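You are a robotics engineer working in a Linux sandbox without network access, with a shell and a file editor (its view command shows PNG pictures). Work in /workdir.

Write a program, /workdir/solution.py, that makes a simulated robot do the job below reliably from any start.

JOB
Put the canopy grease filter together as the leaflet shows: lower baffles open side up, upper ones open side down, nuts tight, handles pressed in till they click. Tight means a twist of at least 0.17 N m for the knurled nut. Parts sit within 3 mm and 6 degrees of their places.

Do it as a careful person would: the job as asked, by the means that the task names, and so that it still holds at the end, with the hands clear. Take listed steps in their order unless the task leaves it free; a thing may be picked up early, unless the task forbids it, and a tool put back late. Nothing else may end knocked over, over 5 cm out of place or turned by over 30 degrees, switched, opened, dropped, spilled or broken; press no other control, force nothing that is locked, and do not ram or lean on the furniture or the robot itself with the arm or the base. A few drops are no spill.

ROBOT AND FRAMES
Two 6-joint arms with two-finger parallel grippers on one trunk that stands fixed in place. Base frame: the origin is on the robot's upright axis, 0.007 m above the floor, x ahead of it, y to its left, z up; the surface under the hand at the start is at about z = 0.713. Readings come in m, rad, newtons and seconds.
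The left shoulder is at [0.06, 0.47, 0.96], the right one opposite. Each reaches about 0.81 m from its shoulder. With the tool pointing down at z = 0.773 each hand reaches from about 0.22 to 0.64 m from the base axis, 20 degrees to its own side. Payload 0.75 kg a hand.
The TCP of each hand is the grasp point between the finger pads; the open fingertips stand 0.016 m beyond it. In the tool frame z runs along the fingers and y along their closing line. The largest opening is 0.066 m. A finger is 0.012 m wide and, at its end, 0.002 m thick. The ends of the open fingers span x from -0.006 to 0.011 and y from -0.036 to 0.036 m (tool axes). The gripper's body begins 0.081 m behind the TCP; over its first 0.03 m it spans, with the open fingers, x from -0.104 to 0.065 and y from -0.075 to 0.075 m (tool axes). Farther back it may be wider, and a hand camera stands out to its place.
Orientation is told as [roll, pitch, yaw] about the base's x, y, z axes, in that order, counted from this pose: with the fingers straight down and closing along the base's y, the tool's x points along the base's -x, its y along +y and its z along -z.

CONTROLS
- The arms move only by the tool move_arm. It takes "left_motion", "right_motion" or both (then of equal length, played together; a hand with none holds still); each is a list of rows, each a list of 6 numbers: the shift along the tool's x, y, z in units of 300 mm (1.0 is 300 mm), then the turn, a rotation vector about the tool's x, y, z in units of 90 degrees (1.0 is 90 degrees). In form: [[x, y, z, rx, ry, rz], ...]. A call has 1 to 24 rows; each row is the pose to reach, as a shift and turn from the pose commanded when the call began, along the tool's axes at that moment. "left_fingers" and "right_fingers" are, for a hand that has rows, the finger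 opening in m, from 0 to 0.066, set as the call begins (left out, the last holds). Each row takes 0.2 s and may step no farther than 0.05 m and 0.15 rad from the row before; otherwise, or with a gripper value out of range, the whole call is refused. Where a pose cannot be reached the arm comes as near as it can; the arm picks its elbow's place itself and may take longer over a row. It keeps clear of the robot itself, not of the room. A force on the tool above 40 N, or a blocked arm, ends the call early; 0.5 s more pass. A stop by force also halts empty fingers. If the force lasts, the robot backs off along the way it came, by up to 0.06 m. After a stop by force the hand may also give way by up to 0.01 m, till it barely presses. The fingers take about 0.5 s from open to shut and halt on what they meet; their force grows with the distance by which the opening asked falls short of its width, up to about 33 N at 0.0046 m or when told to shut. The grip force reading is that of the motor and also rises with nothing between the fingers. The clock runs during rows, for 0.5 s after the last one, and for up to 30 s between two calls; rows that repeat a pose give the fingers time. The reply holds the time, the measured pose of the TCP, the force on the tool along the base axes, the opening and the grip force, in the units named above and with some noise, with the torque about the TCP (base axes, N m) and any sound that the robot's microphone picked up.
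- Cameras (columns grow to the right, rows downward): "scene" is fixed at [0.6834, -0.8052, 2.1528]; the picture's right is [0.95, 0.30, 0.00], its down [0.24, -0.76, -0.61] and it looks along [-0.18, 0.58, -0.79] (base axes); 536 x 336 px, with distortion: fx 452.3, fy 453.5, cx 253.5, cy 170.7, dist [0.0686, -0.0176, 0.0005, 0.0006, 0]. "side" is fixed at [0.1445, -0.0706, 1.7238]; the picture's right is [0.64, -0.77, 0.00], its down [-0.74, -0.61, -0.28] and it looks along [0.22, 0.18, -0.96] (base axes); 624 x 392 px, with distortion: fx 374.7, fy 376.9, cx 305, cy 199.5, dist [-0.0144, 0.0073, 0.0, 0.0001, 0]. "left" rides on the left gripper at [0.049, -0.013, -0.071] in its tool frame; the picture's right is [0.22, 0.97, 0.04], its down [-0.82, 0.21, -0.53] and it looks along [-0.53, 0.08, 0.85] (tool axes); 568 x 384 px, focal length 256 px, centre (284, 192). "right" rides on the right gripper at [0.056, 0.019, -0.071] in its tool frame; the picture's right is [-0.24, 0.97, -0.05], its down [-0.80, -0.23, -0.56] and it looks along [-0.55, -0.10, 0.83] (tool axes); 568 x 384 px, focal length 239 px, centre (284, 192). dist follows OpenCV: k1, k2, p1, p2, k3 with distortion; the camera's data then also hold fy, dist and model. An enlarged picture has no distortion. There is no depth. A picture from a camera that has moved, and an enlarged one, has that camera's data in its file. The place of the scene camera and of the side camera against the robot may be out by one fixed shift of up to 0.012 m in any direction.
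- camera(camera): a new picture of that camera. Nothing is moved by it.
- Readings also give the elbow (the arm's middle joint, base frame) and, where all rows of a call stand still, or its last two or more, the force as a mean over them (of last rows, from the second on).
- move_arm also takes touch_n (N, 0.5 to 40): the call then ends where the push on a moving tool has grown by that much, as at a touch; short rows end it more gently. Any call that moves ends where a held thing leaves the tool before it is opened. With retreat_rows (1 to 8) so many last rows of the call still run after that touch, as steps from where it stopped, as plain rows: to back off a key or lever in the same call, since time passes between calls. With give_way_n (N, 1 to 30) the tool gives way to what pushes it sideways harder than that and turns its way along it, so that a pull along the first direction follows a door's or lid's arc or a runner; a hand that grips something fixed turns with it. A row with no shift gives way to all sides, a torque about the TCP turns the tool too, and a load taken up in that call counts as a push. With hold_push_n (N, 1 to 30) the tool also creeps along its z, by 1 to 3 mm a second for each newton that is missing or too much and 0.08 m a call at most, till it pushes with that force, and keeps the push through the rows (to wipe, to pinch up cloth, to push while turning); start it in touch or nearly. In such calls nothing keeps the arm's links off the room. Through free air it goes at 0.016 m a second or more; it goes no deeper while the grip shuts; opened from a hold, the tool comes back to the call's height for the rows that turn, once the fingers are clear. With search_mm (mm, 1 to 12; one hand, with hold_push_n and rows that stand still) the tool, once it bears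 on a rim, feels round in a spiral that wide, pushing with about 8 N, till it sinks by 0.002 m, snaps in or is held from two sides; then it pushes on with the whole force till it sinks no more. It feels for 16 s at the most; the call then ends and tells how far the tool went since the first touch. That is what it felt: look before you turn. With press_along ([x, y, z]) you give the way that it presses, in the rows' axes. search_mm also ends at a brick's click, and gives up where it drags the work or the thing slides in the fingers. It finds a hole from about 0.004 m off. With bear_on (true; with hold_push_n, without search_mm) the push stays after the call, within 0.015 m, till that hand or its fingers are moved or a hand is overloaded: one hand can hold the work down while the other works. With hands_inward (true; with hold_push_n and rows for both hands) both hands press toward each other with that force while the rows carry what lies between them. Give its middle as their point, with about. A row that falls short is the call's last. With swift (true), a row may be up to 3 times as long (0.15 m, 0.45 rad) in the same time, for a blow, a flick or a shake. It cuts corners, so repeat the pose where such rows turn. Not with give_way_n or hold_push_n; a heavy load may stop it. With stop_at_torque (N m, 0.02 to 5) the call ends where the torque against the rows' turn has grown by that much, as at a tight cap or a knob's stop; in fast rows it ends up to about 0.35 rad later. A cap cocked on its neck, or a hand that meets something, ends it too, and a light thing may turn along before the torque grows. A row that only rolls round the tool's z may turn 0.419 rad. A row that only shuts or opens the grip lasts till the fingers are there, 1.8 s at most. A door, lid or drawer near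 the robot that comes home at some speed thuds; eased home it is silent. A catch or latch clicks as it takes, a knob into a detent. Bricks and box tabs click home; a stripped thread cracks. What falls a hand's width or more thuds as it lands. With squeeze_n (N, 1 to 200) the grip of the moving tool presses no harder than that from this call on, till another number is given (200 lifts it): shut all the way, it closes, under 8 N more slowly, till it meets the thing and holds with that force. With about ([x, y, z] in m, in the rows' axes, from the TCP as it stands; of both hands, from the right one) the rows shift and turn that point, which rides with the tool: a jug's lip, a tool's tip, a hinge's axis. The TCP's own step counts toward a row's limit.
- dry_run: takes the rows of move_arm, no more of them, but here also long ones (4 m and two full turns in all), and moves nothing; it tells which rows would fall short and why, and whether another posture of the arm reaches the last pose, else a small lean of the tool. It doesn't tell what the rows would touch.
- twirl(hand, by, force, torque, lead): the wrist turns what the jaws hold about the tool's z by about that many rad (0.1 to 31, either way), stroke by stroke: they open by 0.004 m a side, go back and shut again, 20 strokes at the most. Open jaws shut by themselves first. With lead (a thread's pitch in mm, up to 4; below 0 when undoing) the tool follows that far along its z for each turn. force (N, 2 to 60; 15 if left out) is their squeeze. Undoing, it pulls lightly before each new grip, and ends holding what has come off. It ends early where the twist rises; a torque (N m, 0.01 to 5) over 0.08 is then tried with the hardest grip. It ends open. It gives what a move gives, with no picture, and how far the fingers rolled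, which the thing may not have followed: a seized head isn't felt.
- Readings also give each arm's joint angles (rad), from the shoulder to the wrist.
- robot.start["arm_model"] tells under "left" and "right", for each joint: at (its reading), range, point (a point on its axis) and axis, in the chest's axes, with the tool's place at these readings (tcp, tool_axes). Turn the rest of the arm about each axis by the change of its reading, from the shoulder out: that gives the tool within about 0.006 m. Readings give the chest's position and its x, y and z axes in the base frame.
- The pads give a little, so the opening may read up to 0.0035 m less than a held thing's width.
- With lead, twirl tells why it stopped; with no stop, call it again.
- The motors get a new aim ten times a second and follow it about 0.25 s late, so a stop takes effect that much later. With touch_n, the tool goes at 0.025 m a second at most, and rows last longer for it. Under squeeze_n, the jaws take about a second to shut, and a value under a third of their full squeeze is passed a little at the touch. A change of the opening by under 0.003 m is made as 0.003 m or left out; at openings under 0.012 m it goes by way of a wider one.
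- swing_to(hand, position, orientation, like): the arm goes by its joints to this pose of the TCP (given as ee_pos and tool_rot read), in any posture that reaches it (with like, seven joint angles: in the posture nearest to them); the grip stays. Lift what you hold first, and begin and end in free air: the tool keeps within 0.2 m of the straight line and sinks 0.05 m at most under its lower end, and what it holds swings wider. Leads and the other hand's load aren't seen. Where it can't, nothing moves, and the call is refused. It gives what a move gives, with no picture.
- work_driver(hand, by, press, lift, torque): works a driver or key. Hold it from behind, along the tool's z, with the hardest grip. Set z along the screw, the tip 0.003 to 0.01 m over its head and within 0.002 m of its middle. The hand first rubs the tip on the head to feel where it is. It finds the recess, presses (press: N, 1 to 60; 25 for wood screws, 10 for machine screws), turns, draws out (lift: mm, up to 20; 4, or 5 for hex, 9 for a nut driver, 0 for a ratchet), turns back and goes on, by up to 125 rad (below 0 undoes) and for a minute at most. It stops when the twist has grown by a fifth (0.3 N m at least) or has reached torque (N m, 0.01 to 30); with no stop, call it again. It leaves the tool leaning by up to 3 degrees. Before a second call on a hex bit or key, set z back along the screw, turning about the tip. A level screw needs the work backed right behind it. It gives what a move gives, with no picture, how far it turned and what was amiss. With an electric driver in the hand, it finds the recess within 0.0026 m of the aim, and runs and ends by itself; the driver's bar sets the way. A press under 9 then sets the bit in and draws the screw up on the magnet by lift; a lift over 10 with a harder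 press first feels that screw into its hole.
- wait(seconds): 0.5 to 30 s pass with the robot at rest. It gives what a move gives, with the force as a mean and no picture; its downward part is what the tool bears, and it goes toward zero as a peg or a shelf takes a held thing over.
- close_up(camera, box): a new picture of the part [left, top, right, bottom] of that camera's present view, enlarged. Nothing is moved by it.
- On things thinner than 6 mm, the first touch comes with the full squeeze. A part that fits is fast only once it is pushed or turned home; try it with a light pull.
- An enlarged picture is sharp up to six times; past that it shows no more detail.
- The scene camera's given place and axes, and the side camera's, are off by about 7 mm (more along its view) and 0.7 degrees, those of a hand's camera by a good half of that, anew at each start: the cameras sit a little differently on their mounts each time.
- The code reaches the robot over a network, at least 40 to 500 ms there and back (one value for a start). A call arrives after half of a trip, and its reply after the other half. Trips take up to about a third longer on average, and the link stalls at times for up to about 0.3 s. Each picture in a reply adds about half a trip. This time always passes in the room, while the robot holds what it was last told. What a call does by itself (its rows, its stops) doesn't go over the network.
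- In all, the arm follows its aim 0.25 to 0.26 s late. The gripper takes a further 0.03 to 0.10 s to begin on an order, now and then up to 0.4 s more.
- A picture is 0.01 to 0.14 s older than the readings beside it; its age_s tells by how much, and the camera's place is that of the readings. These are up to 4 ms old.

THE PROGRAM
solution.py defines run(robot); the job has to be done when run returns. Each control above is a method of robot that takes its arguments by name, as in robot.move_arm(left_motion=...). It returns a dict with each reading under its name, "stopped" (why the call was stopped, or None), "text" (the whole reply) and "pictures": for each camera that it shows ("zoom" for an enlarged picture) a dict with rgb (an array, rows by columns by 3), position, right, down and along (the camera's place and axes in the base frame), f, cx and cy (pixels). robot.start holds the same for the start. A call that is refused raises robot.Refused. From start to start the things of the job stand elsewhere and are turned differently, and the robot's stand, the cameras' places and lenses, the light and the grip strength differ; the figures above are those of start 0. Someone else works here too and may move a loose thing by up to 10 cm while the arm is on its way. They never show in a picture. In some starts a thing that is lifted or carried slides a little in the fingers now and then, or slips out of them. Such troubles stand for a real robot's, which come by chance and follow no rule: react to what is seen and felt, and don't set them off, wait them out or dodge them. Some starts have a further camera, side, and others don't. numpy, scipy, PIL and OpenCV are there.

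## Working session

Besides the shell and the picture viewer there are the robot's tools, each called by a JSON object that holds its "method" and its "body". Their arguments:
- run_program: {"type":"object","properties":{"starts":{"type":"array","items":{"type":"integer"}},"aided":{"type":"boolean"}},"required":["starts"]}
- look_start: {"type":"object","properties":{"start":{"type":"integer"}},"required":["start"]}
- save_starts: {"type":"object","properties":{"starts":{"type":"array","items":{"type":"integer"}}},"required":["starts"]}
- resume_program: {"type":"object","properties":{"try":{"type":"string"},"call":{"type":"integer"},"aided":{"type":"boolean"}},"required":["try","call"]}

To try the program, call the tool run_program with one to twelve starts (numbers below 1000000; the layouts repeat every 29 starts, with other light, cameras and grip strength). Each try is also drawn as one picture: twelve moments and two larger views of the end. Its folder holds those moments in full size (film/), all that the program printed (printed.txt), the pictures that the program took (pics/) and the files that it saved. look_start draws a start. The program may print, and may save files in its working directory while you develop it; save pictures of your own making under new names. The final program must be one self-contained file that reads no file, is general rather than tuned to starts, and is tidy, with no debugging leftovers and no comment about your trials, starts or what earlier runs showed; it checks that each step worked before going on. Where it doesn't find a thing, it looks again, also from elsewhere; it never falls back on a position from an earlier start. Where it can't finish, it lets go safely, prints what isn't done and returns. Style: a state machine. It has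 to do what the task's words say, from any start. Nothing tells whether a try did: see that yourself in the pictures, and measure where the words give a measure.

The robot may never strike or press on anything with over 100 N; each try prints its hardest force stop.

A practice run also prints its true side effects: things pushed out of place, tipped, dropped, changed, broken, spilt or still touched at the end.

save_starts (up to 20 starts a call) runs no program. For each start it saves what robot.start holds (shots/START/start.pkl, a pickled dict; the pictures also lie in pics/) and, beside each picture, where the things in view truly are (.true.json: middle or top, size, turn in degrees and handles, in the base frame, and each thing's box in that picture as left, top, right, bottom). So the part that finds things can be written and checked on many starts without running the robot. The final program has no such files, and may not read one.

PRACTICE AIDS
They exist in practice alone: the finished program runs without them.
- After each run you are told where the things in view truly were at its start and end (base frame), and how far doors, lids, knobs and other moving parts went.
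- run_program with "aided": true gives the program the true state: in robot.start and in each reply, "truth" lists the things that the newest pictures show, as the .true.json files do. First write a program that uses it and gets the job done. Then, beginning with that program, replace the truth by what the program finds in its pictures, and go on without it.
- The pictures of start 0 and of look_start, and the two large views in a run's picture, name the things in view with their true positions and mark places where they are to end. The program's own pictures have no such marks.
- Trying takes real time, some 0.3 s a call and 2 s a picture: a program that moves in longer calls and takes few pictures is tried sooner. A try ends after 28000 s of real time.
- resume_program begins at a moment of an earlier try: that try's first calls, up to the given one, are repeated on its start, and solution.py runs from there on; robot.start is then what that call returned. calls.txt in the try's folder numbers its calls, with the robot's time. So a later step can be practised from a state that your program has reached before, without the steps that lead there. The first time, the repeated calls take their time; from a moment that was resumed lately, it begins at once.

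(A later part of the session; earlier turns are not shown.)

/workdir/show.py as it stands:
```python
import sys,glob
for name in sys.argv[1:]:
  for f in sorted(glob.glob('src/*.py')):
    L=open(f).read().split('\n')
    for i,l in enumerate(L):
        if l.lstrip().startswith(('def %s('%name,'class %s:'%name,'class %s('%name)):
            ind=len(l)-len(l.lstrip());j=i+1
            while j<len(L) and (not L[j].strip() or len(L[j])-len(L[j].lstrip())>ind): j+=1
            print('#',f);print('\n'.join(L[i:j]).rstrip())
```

```bash
cd /workdir && cat src/75_plan.py; cat dev_head.py dev_tail.py e0.py
```

```text
# ---------------------------------------------------------------------------
# Choosing grasps. A grasp is the pose of the tool in the axes of the part.
# ---------------------------------------------------------------------------

# For each kind, in mm: where along it the fingertips may go, and how far below its top.
GRIPS = {"baffle": ((0, -10, 10, -22, 22), (10, 5)), "comb": ((0,), (10, 6)), "strip": ((0, -10, 10, -20, 20), (7,)),
         "nut": ((0,), (10.5,)), "handle": ((0, -10, 10, -18, 18), (10,)), "block": ((0, -15, 15), (8,))}
PITCHES = (0, -10, 10, -20, 20, -28, 28, -35, 35, -41, 41, -45, 45, -48)
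ROLLS = (0, -8, 8, -15, 15, -21, 21)


def face_up(part):
    """The axis of a part that is nearest to upright."""
    return np.round(levelled(part.pose[:3, :3])[2])


def width_in(part, grasp):
    """How far apart the fingers stay in this grasp."""
    if part.kind == "handle":
        return 11.4 * MM
    return (part.shape.high - part.shape.low)[np.abs(grasp[:3, 1]).argmax()]


def grasps_for(part):
    """Grasps from above across the part's width, and what each costs."""
    offsets, depths = GRIPS[part.kind]
    up = face_up(part)
    disc, rim = part.kind == "nut" and up[2] != 0, part.kind == "nut" and up[2] == 0
    yaws = np.arange(0, 360, 15 if disc else 90 if rim else 180)
    offset, depth, *angles = np.array(list(itertools.product(offsets, depths, yaws, PITCHES, ROLLS))).T
    yaw, pitch, roll = np.array(angles) * DEG
    cost = (offset / 15) ** 2 + 0.1 * (max(depths) - depth) + 2 * pitch ** 2 + 40 * roll ** 2
    along = np.eye(3)[2 if up[0] else 0]
    axes = np.c_[along, cross(up, along), up]
    low, high = part.shape.bulk[0]
    length, width, height = np.abs((high - low) @ axes) / MM
    slant, skew = np.abs(np.sin([pitch, roll]))
    depth = np.minimum(depth + 6 * rim + width / 2 * skew, height - 1 - 5 * slant - (width / 2 + 2) * skew)
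    tips = np.c_[offset, 0 * offset, height / 2 - depth] * MM
    grasps = pose((low + high) / 2, axes) @ pose(tips, rot_z(yaw) @ rot_x(roll) @ rot_y(pitch) @ DOWN)
    grasps = grasps @ pose(np.where((disc & (pitch == 0))[:, None], -TIP * UP, -TIP))
    holds = (depth + 4 * slant - width / 2 * skew > 1.9) & (np.abs(offset) <= np.maximum(length / 2 - 20 - 16 * slant, 0))
    if part.kind == "handle" and up[1] != 0:
        more = post_grasps(up)
        return np.r_[grasps[holds], more], np.r_[cost[holds], np.ones(len(more))]
    return grasps[holds], cost[holds]


def post_grasps(up):
    """Grasps on the posts of a lying handle; with those that lean over its bar, the hand can stand it up."""
    grasps = []
    for side, lean in itertools.product(SIDES, np.array([-40, -28, -14, 0, 15, 30, 33, 36, 39]) * DEG):
        along = -np.cos(lean) * up - np.sin(lean) * UP
        ahead = np.sin(lean) * up - np.cos(lean) * UP
        tip = np.array([side * PIN_X, 0, min(12 - 16 * lean, 7.5 - 6 * lean)]) * MM + min(8 * abs(lean) - 3.5, 0.3) * MM * up
        grasps.append(pose(tip, np.c_[ahead, cross(along, ahead), along]) @ pose(-TIP))
    return np.array(grasps)


def tilts(part, grasps, up):
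    """For each grasp, the direction of the part to have upright when it is let go, so that it ends a quarter turn
    nearer to lying with this direction up: toppled sideways or stood on end. Zero where the grasp allows neither."""
    now, size = face_up(part), part.shape.high - part.shape.low
    ahead = unit(cross(grasps[:, :3, 1], now))
    ahead *= np.where((ahead * grasps[:, :3, 2]).sum(1) > 0, -1, 1)[:, None]
    aside = cross(ahead, now)
    aside *= np.where(aside @ up < 0, -1, 1)[:, None]
    topples = (np.abs(aside) @ size < np.abs(now) @ size + 8 * MM) & ((aside - now) @ up > 0.9)
    stands = ~topples & ((ahead - now) @ up > 0.9) & (part.kind in ("nut", "baffle"))
    tilt = unit(topples[:, None] * (now + aside) + stands[:, None] * (ahead + 0.2 * (part.kind == "nut") * now))
    hand = (carried(grasps, HULL[HULL_OPENING[:, 1] == 0]) * tilt[:, None]).sum(2).min(1)
    return tilt * (hand > (part.shape.start @ tilt.T).min(0) + 8 * MM)[:, None]


def turned_seats(kind, seats):
    """Each seat in all the turns in which the part fits it."""
    turns = pose(rotation=rot_z(np.arange(0, 360, 45 if kind == "nut" else 180) * DEG))
    return np.concatenate([seat @ turns for seat in seats])


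class Planner(Surveyor):
    def effort(self, arm, places, part, least=3 * MM, ignore=(), play=0.02, opening=None):
        """What it costs to have the hand on a part at each of these poses; infinite where it can't be."""
        leeway = arm.leeway(places.reshape(-1, 4, 4)).reshape(places.shape[:-2])
        cost = np.where(leeway > play, np.maximum(0, 1 - leeway / 0.25) + np.maximum(0, 1 - leeway / 0.05), np.inf)
        if least is not None and np.isfinite(cost).any():
            if opening is None:
                opening = arm.opening if arm.load else max(width_in(part, grasp) for grasp in grasps_for(part)[0][::20])
            room = self.table.clearance(places[np.isfinite(cost)], opening, [*self.with_riders(part), *ignore])
            cost[np.isfinite(cost)] += np.where(room > least, 3 * np.maximum(0, 1 - room / (11 * MM)), np.inf)
        return cost

    def qualms(self, places):
        """What it costs to try again what has lately gone wrong."""
        marks = [TIP, (0, 0.03, -0.03), (0, -0.03, -0.03)]
        return sum(3 * np.exp(-(norm(carried(places, marks) - apply(miss, marks)).max(-1) / 0.02) ** 2) for miss in self.misses)

    def with_riders(self, part):
        """The part, and for the block the handles that stand in it."""
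        return [part] + [handle for handle in self.table.of_kind("handle") if part.kind == "block"
                         and handle.upright and part.distance(handle.core).max() < 25 * MM]

    def piled_on(self, part):
        """The loose parts that lie on this one."""
        return [other for other in self.table.parts if other not in self.with_riders(part) and not self.table.lies_flat(other)
                and part.distance(other.core - 8 * MM * UP).min() < min(MM, part.distance(other.core + 8 * MM * UP).min() - 4 * MM)]

    def obstacles(self, part):
        """The loose parts whose removal gives the hands more room at this one, the most helpful first."""
        grasps = grasps_for(part)[0]
        places = (part.pose @ grasps)[np.any([arm.leeway(part.pose @ grasps) > 0.02 for arm in self.arms], 0)]

        def room_without(other):
            ignore = self.with_riders(part) + self.with_riders(other)
            return self.table.clearance(places, width_in(part, grasps[0]), ignore).max(initial=-1)

        riders = [rider for other in self.table.parts for rider in self.with_riders(other)[1:]]
        gains = {other: room_without(other) - room_without(part) + 0.1 * (30 * MM - other.distance(part.skin).min()).clip(0)
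                 for other in self.table.parts if other is not part and other not in riders}
        return sorted((other for other in gains if gains[other] > MM), key=gains.get, reverse=True)

    def best_drag(self, part):
        """The cost and the arm to drag a part to where a hand can take it: the tool's pose on it, and the shift."""
        table, group = self.table, self.with_riders(part)
        grasps, cost = grasps_for(part)
        places, points = part.pose @ grasps, np.r_[part.skin, part.core]
        shifts = grid((-0.085, -0.085), (0.085, 0.085), 0, 0.01)
        for share in (1, 0.75, 0.5, 0.25):
            room = table.distance(points + share * shifts[:, None], group).min(1)
            shifts = shifts[room > min(table.distance(points, group).min() - MM, 2 * MM)]
        shifts = shifts[[table.inside(part.middle + shift) > min(table.inside(part.middle), 0.02) for shift in shifts]]
        shifts = shifts[norm(shifts) > 15 * MM]
        top = (part.pose[2, 3] + MM) if part.kind == "baffle" and part.upright else part.top_near(part.middle)
        bearing = pose((top - carried(places, HULL[:12])[..., 2].min(1))[:, None] * UP) @ places
        plain = np.argsort(cost + RANDOM.random(len(cost)))[:150]
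        after = np.min([self.effort(arm, pose(shifts)[:, None] @ places[plain], part) + cost[plain] for arm in self.arms], (0, 2))
        options = [(np.inf, None, None, None)]
        for arm in self.arms:
            start = self.effort(arm, bearing, part, opening=0) + 0.3 * cost + self.qualms(bearing)
            best = np.argsort(start)[:20]
            total = self.effort(arm, pose(shifts)[:, None] @ bearing[best], part, opening=0) + start[best]
            total += (after + 25 * norm(shifts))[:, None]
            if len(shifts):
                shift, k = np.unravel_index(total.argmin(), total.shape)
                options.append((total.min(), arm, bearing[best[k]], shifts[shift]))
        return min(options, key=lambda option: option[0])

    def can_turn(self, arm, seats):
        """Whether the hand can turn right round on nuts at each of these poses."""
        tools = pose(seats[:, None, :3, 3] + 19 * MM * UP, rot_z(np.arange(12) * np.pi / 6) @ DOWN)
        able = arm.leeway(tools.reshape(-1, 4, 4)).reshape(-1, 12).max(1) > 0.12
        able[able] = self.table.room(carried(tools[able], HULL + 0.035 * HULL_OPENING)).min((1, 2)) > 8 * MM
        return able

    def seat_efforts(self, arm, part, grasps, seats):
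        """For each of the seats and each grasp, what it costs to bring the part there."""
        table = self.table
        places = (table.frame.pose @ seats)[:, None] @ grasps
        if part.kind == "nut":
            centred = (grasps[:, 2, 2] < -np.cos(5 * DEG)) & (norm(carried(grasps, [TIP * UP])[:, 0, :2]) < 2.5 * MM)
            return np.where(self.can_turn(arm, table.frame.pose @ seats)[:, None] & centred, 0, np.inf)
        cost = np.full(places.shape[:2], np.inf)
        handiest = np.argsort(self.effort(arm, places, part, None), 0, "stable")[:max(2, 400 // len(grasps))]
        handiest = handiest, np.arange(len(grasps))
        cost[handiest] = self.effort(arm, places[handiest], part, MM, [b for b in table.fitted if b.kind == "strip"],
                                     0.02 if part.kind == "baffle" else 0.05)
        return cost

    def best_grasp(self, part, onward=None):
        """The cost, arm and grasp to take a part with; onward tells what it costs to go on with each grasp."""
        grasps, cost = grasps_for(part)
        options = []
        for arm in self.arms:
            total = cost + self.effort(arm, part.pose @ grasps, part) + self.qualms(part.pose @ grasps)
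            usable = np.isfinite(total)
            if onward and usable.any():
                total[usable] += np.minimum(onward(arm, part, grasps[usable]) + cost[usable], 7)
            options.append((total.min(), arm, grasps[total.argmin()]))
        return min(options, key=lambda option: option[0])

    def best_spot(self, arm, onward=None, up=None):
        """Where to put the load down: close by, and so that a hand can take it there and go on with it."""
        part = arm.load
        spots, room = self.table.free_spots(part, face_up(part) if up is None else up)
        cost = self.effort(arm, spots @ arm.grasp, part, None) if len(spots) else np.zeros(0)
        if not np.isfinite(cost).any():
            raise Trouble(f"there is no room to put the {part.kind} down")
        spots, room = spots[np.isfinite(cost)][:600], room[np.isfinite(cost)][:600]
        cost = self.effort(arm, spots @ arm.grasp, part) + 3 * norm(spots[:, :3, 3] - part.pose[:3, 3])
        cost += 2 * np.maximum(0, 1 - room / (18 * MM)) + 0.1 * np.abs(arm.inverse(spots @ arm.grasp) - arm.joints).max(1)
        if onward:
            grasps, grasp_cost = grasps_for(part)
            options = []
            for taker in self.arms:
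                total = 2 * grasp_cost + onward(taker, part, grasps)
                best = np.argsort(total + 0.05 * RANDOM.random(len(total)))[:12]
                places = spots[:, None] @ grasps[best]
                pick = (self.effort(taker, places, part, None) + total[best]).argmin(1)
                options.append(self.effort(taker, places[np.arange(len(spots)), pick], part) + total[best][pick])
            cost += np.minimum(np.min(options, 0), 10 + 30 * norm(spots[:, :3, 3] - self.table.frame.middle))
        if not np.isfinite(cost.min()):
            raise Trouble(f"there is no room to put the {part.kind} down")
        print('spot', len(spots), round(cost.min(), 2), spots[cost.argmin(), :2, 3])  #dev
        return spots[cost.argmin()]

    def best_pull(self, seats):
        """The arm, grasp on an upper baffle and shift that bring these studs in reach, and what is in the way."""
        table = self.table
        baffle = min((b for b in table.fitted if not b.upright), key=lambda b: norm(b.middle - table.frame.middle))
        grasps, cost = grasps_for(baffle)
        grasps, cost = grasps[cost < 0.6], cost[cost < 0.6]
        shifts = grid((-0.2, -0.25), (0.1, 0.25), 0, 0.01)
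        for seat in table.frame.pose @ seats:
            shifts = shifts[np.any([self.can_turn(arm, pose(seat[:3, 3] + shifts + 0.015 * unit(seat[:3, 3] - arm.shoulder)))
                                    for arm in self.arms], 0)]
        shifts = shifts[table.room(table.frame.corners + shifts[:, None]).min(1) > 0.02]
        if not len(shifts):
            raise Trouble("the studs can't be brought in reach")
        swept = np.linspace(0.1, 1, 10)[:, None, None] * shifts[:, None, None]
        struck = np.array([table.beside_frame(part.skin - swept).min((1, 2)) < np.minimum(8 * MM, table.beside_frame(part.skin).min())
                           for part in table.parts])
        total = np.array([self.effort(arm, pose(shifts)[:, None] @ baffle.pose @ grasps, baffle, None)
                          + self.effort(arm, baffle.pose @ grasps, baffle) + cost for arm in self.arms])
        total += (20 * norm(shifts) + 2 * struck.sum(0))[:, None]
        if not np.isfinite(total.min()):
            raise Trouble("no hand can pull the frame")
        arm, shift, grasp = np.unravel_index(total.argmin(), total.shape)
        return self.arms[arm], baffle, grasps[grasp], shifts[shift], list(itertools.compress(table.parts, struck[:, shift]))
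import os
os.environ['OPENBLAS_NUM_THREADS'] = '1'
import builtins, pickle, time, traceback
import numpy as np
np.set_printoptions(precision=2, suppress=True, linewidth=200)
SC = np.array([.001] * 3 + [np.pi / 180] * 3)
DEV = dict(n=0, log=None, view=None, bodies=lambda: [], snaps=[], calls=[])
def print(*a):
    if DEV['log'] is None: return builtins.print(*a)
    builtins.print(DEV['n'], *a, file=DEV['log'], flush=True)


class Proxy:
    def __init__(s, robot):
        DEV['robot'] = robot
    def __getattr__(s, name):
        if name.startswith('__'): raise AttributeError(name)
        f = getattr(DEV['robot'], name)
        if name in ('start', 'Refused'): return f
        def call(**kw):
            snap()
            r = f(**kw); DEV['n'] += 1
            DEV['calls'].append((DEV['n'], name, kw, {k: v for k, v in r.items() if k != 'pictures'}))
            extra = [l for l in r['text'].split('\n')[1:] if not l.startswith(('left_', 'right_', 'chest', 't:', 'left joint', 'right joint'))]
            if name != 'close_up' and (r['stopped'] or 'heard' in r): print('  <', name, (r['stopped'] or '')[:75], r.get('heard', ''))
            return r
        return call
_close_up = close_up
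def close_up(*a):
    DEV['view'] = v = _close_up(*a); v.n = DEV['n']; return v
def snap():
    v = DEV['view']
    if v is not None:
        DEV['snaps'].append(dict(n=v.n, pose=v.pose, free=np.packbits(v.free[::4, ::4], 1), cam=v.arm.name if hasattr(v, 'arm') else 'fixed', bodies=[(b.kind, b.pose) for b in DEV['bodies']()], tag=DEV.get('tag')))
    DEV['view'] = None
def dump():
    pickle.dump(dict(snaps=DEV['snaps'], calls=DEV['calls'], data=DEV.get('data')), open('rec.pkl', 'wb'))
def run(robot):
    DEV['log'] = open('log.txt', 'w'); t = time.time()
    try: main(Proxy(robot))
    except Exception:
        print(traceback.format_exc()); builtins.print(traceback.format_exc()[-350:])
    snap(); dump(); builtins.print('calls', DEV['n'], 'real', int(time.time() - t), 'cpu', int(time.process_time()))
RESUME = None
def checkpoint(J, state):
    J.views = []
    for a in J.arms: a.masks = {}; a.lens.rgb = a.lens.tone = None
    keep = [(b, b.shape) for b in J.table.bodies]
    for b, _ in keep: b.shape = None
    os.makedirs('ck', exist_ok=True)
    class P(pickle.Pickler):
        def persistent_id(s, o):
            if isinstance(o, type) and o.__name__ in globals() and globals()[o.__name__] is o and o.__module__ == Job.__module__: return o.__name__
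    import gzip
    P(gzip.open('ck/%d.pkl' % (DEV['n'] + DEV.get('n0', 0)), 'wb', 1)).dump((J, state.__name__))
    for b, s in keep: b.shape = s
def restore(f):
    import gzip
    class U(pickle.Unpickler):
        def persistent_load(s, n): return type('S', (), dict(__new__=lambda c, *a: object.__new__(c))) if n == 'Step' else globals()[n]
    J, name = U(gzip.open(f)).load()
    for b in J.table.bodies + [J.part or J.table.frame]: b.shape = SHAPES[b.kind]; b.__dict__.setdefault('reliefs', {}); b.__dict__.setdefault('clicked', False)
    J.__dict__.setdefault('misses', [])
    DEV['J'] = J
    J.step = next((s for s in STEPS if len(J.free_seats(s))), None)
    for a in J.arms: a.__dict__.setdefault('sounds', [])
    DEV['bodies'] = lambda: J.table.bodies; DEV['n0'] = int(f.split('/')[-1][:-4])
    return J, getattr(J, name)
def begin(robot):
    if robot.start['t'] > 1: return restore(open('/workdir/resume.txt').read().strip())
    J = DEV['J'] = Job(robot); return J, J.prepare
def st(arm, t=''):
    r = arm.reply; n = arm.name
    print(t, 'tip', apply(inv(DEV['J'].table.frame.pose) @ arm.pose, [0, 0, .016]) / MM, 'F', r[n + '_ft_force'], 'T', r[n + '_wrist_torque'], 'w', r[n + '_grip_width'], r[n + '_grip_force'], 'roll', round(arm.readings[5], 2))
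def begin(robot):
    if robot.start['t'] > 1:
        best = None
        for f in open('/workdir/resume.txt').read().split():
            J, s = restore(f)
            d = sum(norm(a.forward(a.readings)[:3, 3] - robot.start[a.name + '_ee_pos']) for a in J.arms)
            if best is None or d < best[0]: best = d, f
        print('resume', best)
        return restore(best[1])
    J = DEV['J'] = Job(robot); return J, J.prepare
def loosen_test(J, arm, nut, seat, friction):
    if not DEV.get('loosen'): return
    DEV['loosen'] -= 1
    J.regrip_nut(arm, nut, seat, 0.8 * TIP[0])
    for sign, count in ((1, 30), (-1, 8)):
        T = []; q = arm.joints[5]
        for k in range(count):
            arm.roll(0.05 if sign > 0 else -0.02); T.append((arm.twist, arm.joints[5] - q))
        print('test', sign, np.array(T).T)
    J.pull_tight(arm, friction)
```

```bash
cd /workdir && cat xh.py | head -50; python xh.py '0[0-4]*' handles 2>&1 | tail -60 | cut -c1-220
```

```text
import glob,re,sys
kind=sys.argv[2] if len(sys.argv)>2 else 'handles'
for d in sorted(glob.glob('runs/'+sys.argv[1])):
    try: L=open(d+'/log.txt').read().split('\n')
    except: continue
    cur=None;out=[]
    for l in L:
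        w=l.split()
        if len(w)<2: continue
        if w[1]=='==':
            cur=None
            if w[2]=='fetch' and kind in l: cur=[w[0],re.sub(' +',' ',l[l.index(']')+1:]),'left' in l,[],[]];out.append(cur)
        elif cur and w[1]=='in': v=list(map(float,re.findall(r'-?\d+\.\d*',l)));cur[3].append('%.1f,%.1f,%.1f'%((v[0]+v[3])/2,v[1],max(v[2],v[5])))
        elif cur and w[1]=='load': cur[4].append(float(re.findall(r'-?\d+\.\d*',l)[0]))
    for c in out:
        if c[3]: print(d[5:],c[0],c[1],'L' if c[2] else 'R',len(c[3]),c[3][-1],c[4][-1])
026_start10 153  [ 0. 0. 19.37] [ 0.17 -0. -0.98] L 1 0.0,-0.3,3.9 0.74
026_start10 178  [ 0. 0. 19.37] [-0.17 0. -0.98] L 1 1.0,-0.4,3.4 0.76
027_start7 199  [-35. -1. 1.11] [ 0. -0.78 -0.63] L 3 -0.0,-0.6,5.5 0.34
027_start7 253  [ 0. 0. 18.5] [ 0. 0. -1.] L 12 -0.5,-1.0,6.9 0.76
027_start7 336  [ 0. 0. 18.5] [ 0. 0. -1.] L 2 0.5,0.2,3.5 0.7
028_start15 1030  [35. 0.3 1.11] [ 0. -0.78 -0.63] L 1 1.4,-0.6,4.0 0.39
028_start15 1065  [ 0. 0. 19.37] [ 0.17 0. -0.98] L 3 -0.6,-0.6,4.6 0.67
028_start4 1102  [ 0. 0. 18.5] [ 0. 0. -1.] L 3 0.2,-1.2,3.1 0.66
028_start4 1151  [35. 0.3 1.11] [ 0. -0.78 -0.63] L 2 0.2,-0.1,4.7 0.37
028_start8 917  [ 0. 0. 19.47] [ 0. 0.14 -0.99] L 1 0.7,0.4,5.6 0.62
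028_start8 982  [-35. 0.3 1.11] [ 0. -0.78 -0.63] L 5 0.5,0.8,5.4 0.53
039_start8 0  [ 0. 0. 19.47] [ 0. 0.14 -0.99] L 2 -0.2,-0.3,2.1 0.64
040_start8 30  [ 0. 0. 19.47] [ 0. 0.14 -0.99] L 12 2.1,-0.8,6.6 0.67
040_start8 131  [-35. 0.3 1.11] [ 0. -0.78 -0.63] L 12 0.9,-1.8,9.0 0.5
040_start8 213  [ 0. 0. 18.5] [ 0. 0. -1.] L 3 -0.7,0.9,1.5 0.66
041_start8 0  [ 0. 0. 19.47] [ 0. 0.14 -0.99] L 4 -3.1,-0.4,1.2 0.65
042_start8 81  [35. 0.3 1.11] [ 0. -0.78 -0.63] L 8 -15.4,-1.3,5.0 0.19
042_start8 186  [35. 0.3 1.11] [ 0. -0.78 -0.63] L 8 -2.3,0.2,5.6 0.4
042_start8 337  [35. 0.3 1.11] [ 0. -0.78 -0.63] L 8 -5.6,1.1,4.8 0.38
```

```bash
cd /workdir && cat src/40_vision.py
```

```text
# ---------------------------------------------------------------------------
# Vision: the edges of the shapes are fitted to the edges in the pictures.
# ---------------------------------------------------------------------------

class Body:
    def __init__(self, kind, place, shape=None):
        self.kind, self.shape, self.pose = kind, shape or SHAPES[kind], place
        self.riders, self.reliefs, self.clicked = {}, {}, False

    def move_to(self, place):
        self.pose = place
        for rider, seat in self.riders.items():
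            rider.pose = place @ seat

    @property
    def middle(self):
        return apply(self.pose, (self.shape.low + self.shape.high) / 2)

    @property
    def core(self):
        """Points along the body's middle line."""
        half = (self.shape.high[0] - self.shape.low[0]) / 2 - 6 * MM
        return self.middle + np.outer(np.linspace(-half, half, int(half / (4 * MM)) + 1), self.pose[:3, 0])

    @property
    def corners(self):
        return apply(self.pose, self.shape.corners)

    @property
    def skin(self):
        """Points along the long edges of the box round the body."""
        return np.concatenate(np.linspace(self.corners[:4], self.corners[4:], len(self.core) + 1))

    @property
    def bottom(self):
        return apply(self.pose, self.shape.start)[:, 2].min()

    @property
    def upright(self):
        return self.pose[2, 2] > 0.7

    def top_near(self, point):
        skin = self.skin
        apart = np.abs((skin - point) @ self.pose[:3, 0])
        return skin[apart < apart.min() + 10 * MM, 2].max()

    def distance(self, points):
        return self.shape.distance(apply(inv(self.pose), points))


def resting(kind, rotation, height=0.0):
    """The pose of a part that lies so turned over the origin, with its lowest point at this height."""
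    body = Body(kind, pose(rotation=rotation))
    return shifted(body.pose, -np.r_[body.middle[:2], body.bottom - height])


def flipped(body):
    """The pose of a body when it is turned over where it lies."""
    centre = (body.shape.low + body.shape.high) / 2
    return body.pose @ pose(centre, rot_x(np.pi)) @ pose(-centre)


class View:
    """A picture without distortion and the pose of the camera that took it."""

    def __init__(self, picture, place=None):
        self.rgb = np.ascontiguousarray(picture["rgb"])
        self.focal = picture["f"]
        self.centre = np.array([picture["cx"], picture["cy"]]) - 0.5
        self.size = np.array(self.rgb.shape[1::-1])
        self.pose = camera_pose(picture) if place is None else place
        self.free = np.ones(self.rgb.shape[:2], np.uint8)
        self.tone = np.log(cv2.GaussianBlur(self.rgb.astype(np.float32), (0, 0), 0.6) + 25)
        self.edges = self.distances = self.blue = self.yellow = None

    def project(self, points):
        local = (points - self.pose[:3, 3]) @ self.pose[:3, :3]
        return self.centre + self.focal * local[..., :2] / np.maximum(local[..., 2:], 0.005)

    def rays(self, pixels):
        local = (np.asarray(pixels) - self.centre) / self.focal
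        return local @ self.pose[:3, :2].T + self.pose[:3, 2]

    def on_level(self, pixels, height):
        rays = self.rays(pixels)
        return self.pose[:3, 3] + rays * (height - self.pose[2, 3]) / np.minimum(rays[..., 2:], -1e-3)

    def shows(self, pixels, margin=3):
        inside = ((pixels >= margin) & (pixels <= self.size - 1 - margin)).all(-1)
        column, row = np.clip(pixels[inside], 0, self.size - 1).astype(int).T
        inside[inside] = self.free[row, column] > 0
        return inside

    def sample(self, pixels, image=None):
        pixels = pixels.astype(np.float32)
        return cv2.remap(self.tone if image is None else image, pixels[..., 0], pixels[..., 1],
                         cv2.INTER_LINEAR, borderMode=cv2.BORDER_REPLICATE)

    def gradient(self, points, directions):
        """How far each point's picture moves along a direction, per metre that it is shifted."""
        local = (points - self.pose[:3, 3]) @ self.pose[:3, :3]
        slope = np.c_[directions, -(directions * local[:, :2]).sum(1) / local[:, 2]]
        return (slope * self.focal / local[:, 2:]) @ self.pose[:3, :3].T


def camera_pose(picture):
    u, _, v = np.linalg.svd(np.c_[picture["right"], picture["down"], picture["along"]])
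    return pose(picture["position"], u @ v)


class Outline:
    """Points on the edges of a body that a view should show, and what it shows near them."""

    def __init__(self, view, body, others=(), gap=4.0, margin=3):
        self.view, self.body = view, body
        shape = body.shape
        eye = apply(inv(body.pose), view.pose[:3, 3])
        sight = eye - shape.points
        first = np.einsum("ij,ij->i", sight, shape.first) > 0
        second = np.einsum("ij,ij->i", sight, shape.second) > 0
        index = np.flatnonzero(np.where(shape.smooth, first ^ second, first | second))
        pixels = view.project(apply(body.pose, shape.points[index]))
        shown = view.shows(pixels, margin)
        index, pixels = index[shown], pixels[shown]
        run = view.project(apply(body.pose, shape.points[index] + 1.5 * MM * shape.along[index])) - pixels
        kept = np.flatnonzero(np.diff(np.cumsum(np.minimum(norm(run), gap)) // gap, prepend=0) > 0)
        kept = kept[~shape.hides(shape.points[index[kept]], eye)]
        for other in others:
            if other is not body and len(kept):
                back = inv(other.pose)
                points = apply(back @ body.pose, shape.points[index[kept]])
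                kept = kept[~other.shape.hides(points, apply(back, view.pose[:3, 3]))]
        self.index, self.pixels = index[kept], pixels[kept]
        self.local = shape.points[self.index]
        self.run = unit(run[kept])
        self.across = self.run[:, ::-1] * [1, -1]
        self.rim = (first ^ second)[self.index]

    def __len__(self):
        return len(self.index)

    def search(self, reach):
        """Finds the contrast steps within so many pixels across each point."""
        steps = np.arange(-reach - 2, reach + 3.0)
        line = self.pixels[:, None] + steps[:, None] * self.across[:, None]
        profile = sum(self.view.sample(line + k * self.run[:, None]) for k in (-1.5, 0, 1.5)) / 3
        change = profile[:, 2:] - profile[:, :-2]
        grey = change.mean(2, keepdims=True)
        contrast = np.sqrt(grey[..., 0] ** 2 + 2 * ((change - grey) ** 2).sum(2))
        before, here, after = contrast[:, :-2], contrast[:, 1:-1], contrast[:, 2:]
        peak = (here > before) & (here >= after)
        self.found = steps[2:-2] + np.where(peak, 0.5 * (after - before) / (2 * here - before - after + 1e-9), 0)
        self.strength = peak * np.clip((here - 0.02) / (here + 0.06), 0, 1)
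        return self

    def residuals(self, sigma):
        """Weights, distances to the edges found, and their slopes for a step about the base's origin."""
        points = apply(self.body.pose, self.local)
        moved = ((self.view.project(points) - self.pixels) * self.across).sum(1)
        distance = self.found - moved[:, None]
        vote = self.strength * np.exp(-0.5 * (distance / sigma) ** 2)
        total = vote.sum(1)
        slope = self.view.gradient(points, self.across)
        return total / (total + 0.25), (vote * distance).sum(1) / (total + 1e-9), np.c_[slope, cross(points, slope)]

    def support(self, sigma=1.0):
        """For each point, how well the picture bears it out (0 to 1)."""
        if not len(self):
            return np.zeros(0)
        self.search(int(2 * sigma) + 1)
        return (np.minimum(2 * self.strength, 1) * np.exp(-0.5 * (self.found / sigma) ** 2)).max(1)


class Unknown:
    """Views or bodies that may be off by one common step about a pivot."""

    def __init__(self, members, covariance, pivot=None):
        self.members = members if isinstance(members, list) else [members]
        self.pivot = np.array(self.members[0].pose[:3, 3] if pivot is None else pivot)
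        self.prior = self.covariance = covariance
        self.total = np.zeros(6)

    def move(self, step):
        motion = stepped(pose(self.pivot), step) @ pose(-self.pivot)
        for member in self.members:
            member.pose = motion @ member.pose
        self.pivot = self.pivot + step[:3]
        self.total = self.total + step

    def slopes(self, outline, slopes):
        sign = (outline.body in self.members) - (outline.view in self.members)
        return sign * slopes @ lever(-self.pivot)


def fit(views, bodies, unknowns, others=(), sigmas=(4, 2, 1, 0.7), gap=4.0):
    """Moves the unknowns till the bodies' edges lie on those in the views."""
    others = list(dict.fromkeys([*bodies, *others]))
    size = 6 * len(unknowns)
    prior = np.zeros((size, size))
    for k, unknown in enumerate(unknowns):
        prior[6 * k:6 * k + 6, 6 * k:6 * k + 6] = np.linalg.inv(unknown.prior)
    for sigma in sigmas:
        outlines = [Outline(v, b, others, max(gap, 1.5 * sigma)) for v in views for b in bodies]
        outlines = [o.search(int(2.5 * sigma) + 1) for o in outlines if len(o)]
        for _ in range(5):
            matrix, pull = prior.copy(), -prior @ np.concatenate([u.total for u in unknowns])
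            for outline in outlines:
                weight, distance, slopes = outline.residuals(sigma)
                slopes = np.concatenate([u.slopes(outline, slopes) for u in unknowns], 1)
                weighted = slopes.T * weight / (2 * sigma) ** 2
                matrix += weighted @ slopes
                pull += weighted @ distance
            for unknown, step in zip(unknowns, np.linalg.solve(matrix, pull).reshape(-1, 6)):
                unknown.move(1.3 * step)
    covariance = np.linalg.inv(matrix)
    for k, unknown in enumerate(unknowns):
        unknown.covariance = covariance[6 * k:6 * k + 6, 6 * k:6 * k + 6]


def agreement(views, bodies, others=(), sigma=1.0):
    """Share of the bodies' edges that the views bear out, and the number of points tried."""
    others = list(dict.fromkeys([*bodies, *others]))
    support = np.concatenate([Outline(v, b, others).support(sigma) for v in views for b in bodies])
    return support.sum() / (len(support) + 3), len(support)


def edge_distances(view):
    """At half size and for eight directions: how many pixels away the nearest such edge is."""
    if view.distances is None:
        tone = cv2.resize(view.tone, None, fx=0.5, fy=0.5, interpolation=cv2.INTER_AREA)
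        grey = tone.mean(2, keepdims=True)
        tone = 1000 * (grey + 2 * (tone - grey))
        dx, dy = cv2.Sobel(tone, -1, 1, 0), cv2.Sobel(tone, -1, 0, 1)
        edges = cv2.Canny(dx.astype(np.int16), dy.astype(np.int16), 250, 500, L2gradient=True) > 0
        edges &= view.free[::2, ::2][:edges.shape[0], :edges.shape[1]] > 0
        sector = np.arctan2(2 * (dx * dy).sum(2), (dx * dx - dy * dy).sum(2)) * 4 / np.pi
        view.distances = np.array([
            cv2.distanceTransform(np.uint8(~(edges & (np.abs(wrap(sector - k, 8)) < 1))), cv2.DIST_L2, 3)
            for k in range(8)]) * 2
    return view.distances


def hunt(views, bodies, unknown, others=(), tries=1500):
    """Coarse search over all that the unknown may be off by; returns the best few steps."""
    others = list(dict.fromkeys([*bodies, *others]))
    random = np.random.default_rng(0)
    outlines = [o for o in (Outline(v, b, others, 6.0) for v in views for b in bodies) if len(o)]
    if not outlines:
        return [np.zeros(6)]
    stride = sum(map(len, outlines)) // 160 + 1
    terms = []
    for outline in outlines:
        view, points = outline.view, apply(outline.body.pose, outline.local[::stride])
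        sector = np.round(np.arctan2(*outline.across[::stride].T[::-1]) * 8 / np.pi).astype(int) % 8
        slopes = [unknown.slopes(outline, np.c_[np.tile(axis, (len(points), 1)), cross(points, axis)])
                  for axis in view.pose[:3, :3].T]
        terms.append((view, sector, apply(inv(view.pose), points).T.astype(np.float32), np.float32(slopes)))

    def score(steps, blur):
        total = 0
        for view, sector, local, slopes in terms:
            x, y, z = local[:, :, None] + slopes @ steps.T.astype(np.float32)
            scale = np.float32(view.focal / 2) / np.maximum(z, np.float32(0.005))
            distances = edge_distances(view)
            column = (x * scale + np.float32(view.centre[0] / 2 + 0.25)).astype(np.int32)
            row = (y * scale + np.float32(view.centre[1] / 2 + 0.25)).astype(np.int32)
            inside = (column >= 0) & (column < distances.shape[2] - 1) & (row >= 0) & (row < distances.shape[1] - 1)
            column, row = column * inside, row * inside
            inside &= view.free[2 * row, 2 * column] > 0
            near = 1 / (1 + (distances[sector[:, None], row, column] / np.float32(blur)) ** 2)
            total = total + np.where(inside, near, np.float32(0.4)).sum(0)
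        return total

    root = np.linalg.cholesky(unknown.prior)
    motion = np.concatenate([(v.focal * (s[:2] - s[2] * (p[:2] / p[2])[..., None]) / p[2][:, None]).reshape(-1, 6)
                             for v, _, p, s in terms]) @ root
    sway, axes = np.linalg.eigh(2 * motion.T @ motion / len(motion))
    sway = np.sqrt(np.maximum(sway, 1e-9))
    draws = random.normal(size=(tries, 6)) * 1.2
    draws[0] = 0
    blur = max(sway.max() / 4, 3.0)
    while True:
        merit = score(draws @ axes.T @ root.T, blur) - 0.5 * (draws ** 2).sum(1)
        best = []
        for _ in range(12):
            best.append(draws[merit.argmax()])
            merit[norm((draws - best[-1]) * sway) < max(blur, 4)] -= 1000
        if blur < 1.6:
            return [root @ axes @ draw for draw in best[:3]]
        draws = np.repeat(best, 40, 0) + random.normal(size=(480, 6)) * np.minimum(0.5, 0.6 * blur / sway)
        draws[::40] = best
        blur *= 0.75


def locate(views, bodies, unknown, others=(), tries=1500, keep=2):
    """Coarse search and fit in one; returns the agreement and the number of points behind it."""
    poses, pivot = [m.pose for m in unknown.members], unknown.pivot
    results = []
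    for step in hunt(views, bodies, unknown, others, tries)[:keep]:
        for member, place in zip(unknown.members, poses):
            member.pose = place
        unknown.pivot, unknown.total = pivot, np.zeros(6)
        unknown.move(step)
        fit(views, bodies, [unknown], others, (2.5, 1.2), 7.0)
        share = agreement(views, bodies, others)[0]
        results.append((share, [m.pose for m in unknown.members], unknown.pivot, unknown.total))
        if share > 0.7:
            break
    _, poses, unknown.pivot, unknown.total = max(results, key=lambda result: result[0])
    for member, place in zip(unknown.members, poses):
        member.pose = place
    fit(views, bodies, [unknown], others, (0.8,))
    return agreement(views, bodies, others)
```

```bash
cd /workdir && cat src/70_survey.py; python show.py tinted spread grid levelled righting
```

```text
# ---------------------------------------------------------------------------
# Looking round with the hand cameras.
# ---------------------------------------------------------------------------

def grid(low, high, level, spacing):
    x, y = np.meshgrid(*[np.arange(a + spacing / 2, b, spacing) for a, b in zip(low, high)])
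    return np.c_[x.ravel(), y.ravel(), np.full(x.size, level)]


class Surveyor:
    def __init__(self, robot):
        self.robot = robot
        self.left, self.right = self.arms = Arm(robot, "left"), Arm(robot, "right")
        self.table = Table(Body("frame", pose([0.4, 0.1, ROUGH_LEVEL])))
        self.views, self.misses = [], []
        DEV['bodies'] = lambda: self.table.bodies  #dev

    def park(self, arm):
        place = pose(arm.shoulder + [0.26, 0, 0.04], DOWN)
        if norm(step_between(arm.pose, place)[:3]) > 0.03:
            arm.move(*self.route(arm, place))

    def route(self, arm, place):
        """Poses that lead up, over everything and down to this one, with the load kept low."""
        table, load = self.table, [arm.load, *arm.load.riders] if arm.load else []
        skin = np.concatenate([[TIP], *(apply(inv(arm.pose), part.skin) for part in load)])
        highest = max(body.corners[:, 2].max() for body in table.bodies if body not in load)
        options = []
        for attempt in range(-3 if load else 0, 40):
            height = highest + 15 * MM + 11 * MM * min(attempt, 0)
            start, end = (raised(p, max(0, height - apply(p, skin)[:, 2].min())) for p in (arm.pose, place))
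            middle = arm.forward(np.array(arm.path([start, end])[len(arm.path([start])):]))
            detour = RANDOM.normal(size=3) * (0.02 + 0.002 * attempt)
            via = [shifted(middle[len(middle) * k // 3], [*detour[:2], abs(detour[2]) / 2]) for k in (1, 2) if attempt > 0]
            if load and arm.load.kind == "nut" and table.fitted and attempt <= 0:
                corners = table.way_round(start[:3, 3], end[:3, 3])
                via = [pose([*corner[:2], start[2, 3]], middle[len(middle) * (k + 1) // (len(corners) + 1), :3, :3])
                       for k, corner in enumerate(corners)]
            places = arm.forward(np.array(arm.path([start, *via, end], 0.015)[len(arm.path([start], 0.015)) - 1:]))
            points = carried(places, skin)
            room = np.minimum(table.distance(points, load), points[..., 2] - table.level).min(1)
            room = np.minimum(room, table.clearance(places, arm.opening, load))
            options.append((room.min(), [start, *via, end, place]))
            if room.min() > (13 * MM if attempt < 0 else min(10 * MM, room[0] - MM, room[-1] - MM)):
                return options[-1][1]
        print('route', round(max(o[0] for o in options) / MM), room[[0, -1]] / MM)  #dev
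        return max(options, key=lambda option: option[0])[1]

    def look_at(self, points, weights=1.0, arms=None, roll=None, lean=None, heights=(0.11, 0.22), earlier=()):
        """Takes a picture from the safe pose that shows the points best, and otherwise than the earlier views."""
        options, count = [], 900
        for arm in arms or self.arms:
            places = np.tile(np.eye(4), (count, 1, 1))
            spots = RANDOM.choice(points, count, p=None if np.isscalar(weights) else weights / weights.sum())
            places[:, :3, 3] = spots + RANDOM.uniform(-0.17, 0.17, (count, 3))
            places[:, 2, 3] = self.table.level + RANDOM.uniform(*heights, count)
            rolls = RANDOM.uniform(-2.8, 2.8, count) if roll is None else RANDOM.normal(roll, 0.15, count)
            scatter = RANDOM.normal(size=(count, 3)) * [0.22, 0.22, 0]
            outward = np.angle((places[:, :3, 3] - arm.shoulder) @ [1, 1j, 0])
            places[:, :3, :3] = (Rotation.from_rotvec(np.outer(outward, UP))
                                 * Rotation.from_rotvec(scatter + (0 if lean is None else lean))
                                 * Rotation.from_rotvec(np.outer(rolls, UP))).as_matrix() @ DOWN
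            safe = arm.leeway(places) > 0.1
            safe[safe] = self.table.room(carried(places[safe], HULL + WIDE_OPEN * HULL_OPENING)).min(1) > 0.03
            safe[safe] = self.table.clearance(places[safe], WIDE_OPEN) > 0.015
            if not safe.any():
                continue
            places, cameras = places[safe], places[safe] @ arm.mount
            seen = arm.lens.shows(arm.lens.project(apply(arm.told_mount, carried(np.linalg.inv(cameras), points))), 10)
            worth = (seen * weights * sharpness(cameras[:, None], arm.lens.focal, points)).sum(1)
            worth *= 1 - 0.05 * np.abs(arm.inverse(places) - arm.joints).max(1) - 0.6 * (lean is not None) * norm(scatter[safe])
            for view in earlier:
                worth *= 1 - 0.4 * np.exp(-(norm(cameras[:, :3, 3] - view.pose[:3, 3]) / 0.1) ** 2)
            options.append((worth.max(), arm, places[worth.argmax()]))
        if not options:
            raise Trouble("no hand can see that place")
        _, arm, place = max(options, key=lambda option: option[0])
        self.travel(arm, place, fingers=WIDE_OPEN)
        return arm.look()

    def travel(self, arm, place, **options):
        self.park(self.right if arm is self.left else self.left)
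        arm.move(*self.route(arm, place), rest=1, **options)

    def find_frame(self):
        """Finds the frame roughly, in the scene camera's picture or else in a hand camera's."""
        for arm in self.arms[::-1]:
            self.park(arm)
        frame, scene = self.table.frame, View(self.robot.start["pictures"]["scene"])
        for attempt in range(10):
            spot = frame.pose[:3, 3] + RANDOM.normal(size=3) * [0.03, 0.1, 0] * (attempt > 0)
            if attempt % 3:
                view = self.look_at(grid(spot[:2] - 0.15, spot[:2] + 0.15, ROUGH_LEVEL, 0.06), heights=(0.18, 0.26))
            else:
                zoom = norm(spot - scene.pose[:3, 3]) / scene.focal / (1.7 * MM)
                view = close_up(self.robot, "scene", scene.size, scene.project(spot), max(zoom, 1))
            for _, place in Evidence([view], WORK_LOW, WORK_HIGH, ROUGH_LEVEL).matches(Body("frame", pose(ROUGH_LEVEL * UP)), 4):
                body = Body("frame", place)
                share, count = locate([view], [body], Unknown(body, spread(12, [2, 2, 3])))
                print("frame", attempt, round(share, 2), count)  #dev
                if share > 0.52 and count > 200:
                    frame.pose = pose(view.on_level(view.project(body.pose[:3, 3]), ROUGH_LEVEL),
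                                      rot_z(wrap(heading(body.pose), np.pi)))
                    return
        raise Trouble("the frame is not in sight")

    def calibrate(self):
        """Finds each camera's mount and each arm's joint offsets from views of the frame."""
        frame, views = self.table.frame, []
        calibration = Calibration(self.arms, frame)
        rim = np.array([(x, y, 20) for x in (-90, 90) for y in (-130, -45, 45, 130)]) * MM
        postures = [(0, 0, 0), (-1, 0.3, -0.1), (-1.8, -0.2, -0.3), (-0.4, -0.3, -0.4), (0.8, 0.3, -0.3), (1.8, -0.2, 0)]
        for arm in self.arms:
            mounted, good = False, 0
            for roll, *lean in postures * 3:
                view = self.look_at(apply(frame.pose, rim), arms=[arm], roll=roll, lean=np.r_[lean, 0], heights=(0.11, 0.17))
                if not mounted:
                    mounted = arm.find_mount()
                    view.free = arm.unmasked(view, arm.opening)
                if mounted and calibration.take_in(view):
                    views.append(view)
                    good += 1
                    if good == len(postures):
                        break
            if good < 4:
                raise Trouble(f"the {arm.name} hand's camera could not be calibrated")
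        calibration = Calibration(self.arms, frame)
        for view in views:
            calibration.take_in(view)
        for view in views:
            view.pose = view.arm.forward(view.readings + view.arm.offsets) @ view.arm.mount
        self.table.level, self.views = frame.pose[2, 3], views
        print('offsets', self.left.offsets / DEG, self.right.offsets / DEG, frame.pose[:3, 3] / MM)  #dev

    def sweep(self, views, points, arms, most, times=1):
        """Adds views till the points have been seen well, or no more of them can be."""
        for _ in range(most):
            cover = coverage(views, points)
            if (cover < times).mean() < 0.03:
                break
            views.append(self.look_at(points, np.exp(-1.5 * cover), arms, earlier=views))

    def check_faces(self, views):
        """Makes sure which way up the loose baffles lie, from more views if that doesn't tally with the leaflet."""
        table = self.table
        for enough in (1, 2, 3, 0):
            unsure = [baffle for baffle in table.of_kind("baffle") if table.check_face(views, baffle) < enough]
            if sum(body.kind == "baffle" and body.upright for body in table.bodies) == len(STEPS[0].seats):
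                return
            views += [self.look_at(baffle.core, earlier=views) for baffle in unsure]

    def survey(self):
        """Looks over the table till the whole kit is found."""
        table = self.table
        points = grid(WORK_LOW + 0.04, WORK_HIGH - [0.08, 0.04], table.level, 0.035)
        self.sweep(self.views, points[points[:, 1] < 0], [self.right], 7)
        self.sweep(self.views, points[points[:, 1] > 0], [self.left], 7)
        for attempt in range(6):
            table.find(self.views, WORK_LOW, WORK_HIGH, anyhow=attempt > 2)
            if not any(map(table.missing, KIT)):
                break
            self.sweep(self.views, points[table.room(points) > 0], self.arms, 4, 2 + attempt)
        table.find_bounds(self.views)
        self.check_faces(self.views)
# src/50_find.py
def tinted(view, kind):
    """For handles, the view with all but blue left out."""
    if kind != "handle":
        return view
    if view.blue is None:
        view.blue = copy.copy(view)
        view.blue.tone = np.dstack([np.clip(view.tone[..., 2] - view.tone[..., 0], 0.15, 0.6)] * 3)
        view.blue.edges = view.blue.distances = None
    view.blue.pose = view.pose
    return view.blue
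# src/10_geom.py
def spread(shift_mm, turn_deg, axes=None):
    """Covariance of a step, from its standard deviations along the given axes."""
    sigma = np.r_[np.ones(3) * shift_mm * MM, np.ones(3) * turn_deg * DEG]
    root = np.kron(np.eye(2), np.eye(3) if axes is None else axes) * sigma
    return root @ root.T
# src/70_survey.py
def grid(low, high, level, spacing):
    x, y = np.meshgrid(*[np.arange(a + spacing / 2, b, spacing) for a, b in zip(low, high)])
    return np.c_[x.ravel(), y.ravel(), np.full(x.size, level)]
# src/10_geom.py
def levelled(rotation):
    """The nearest rotation that has one of its axes upright."""
    axis = np.abs(rotation[2]).argmax()
    return righting(rotation[:, axis] * np.sign(rotation[2, axis])) @ rotation
# src/10_geom.py
def righting(up):
    """The least turn that brings this direction upright."""
    axis = cross(up, UP) + [1e-9, 0, 0]
    return turn(unit(axis) * np.arctan2(norm(axis), up[..., 2])[..., None])
```

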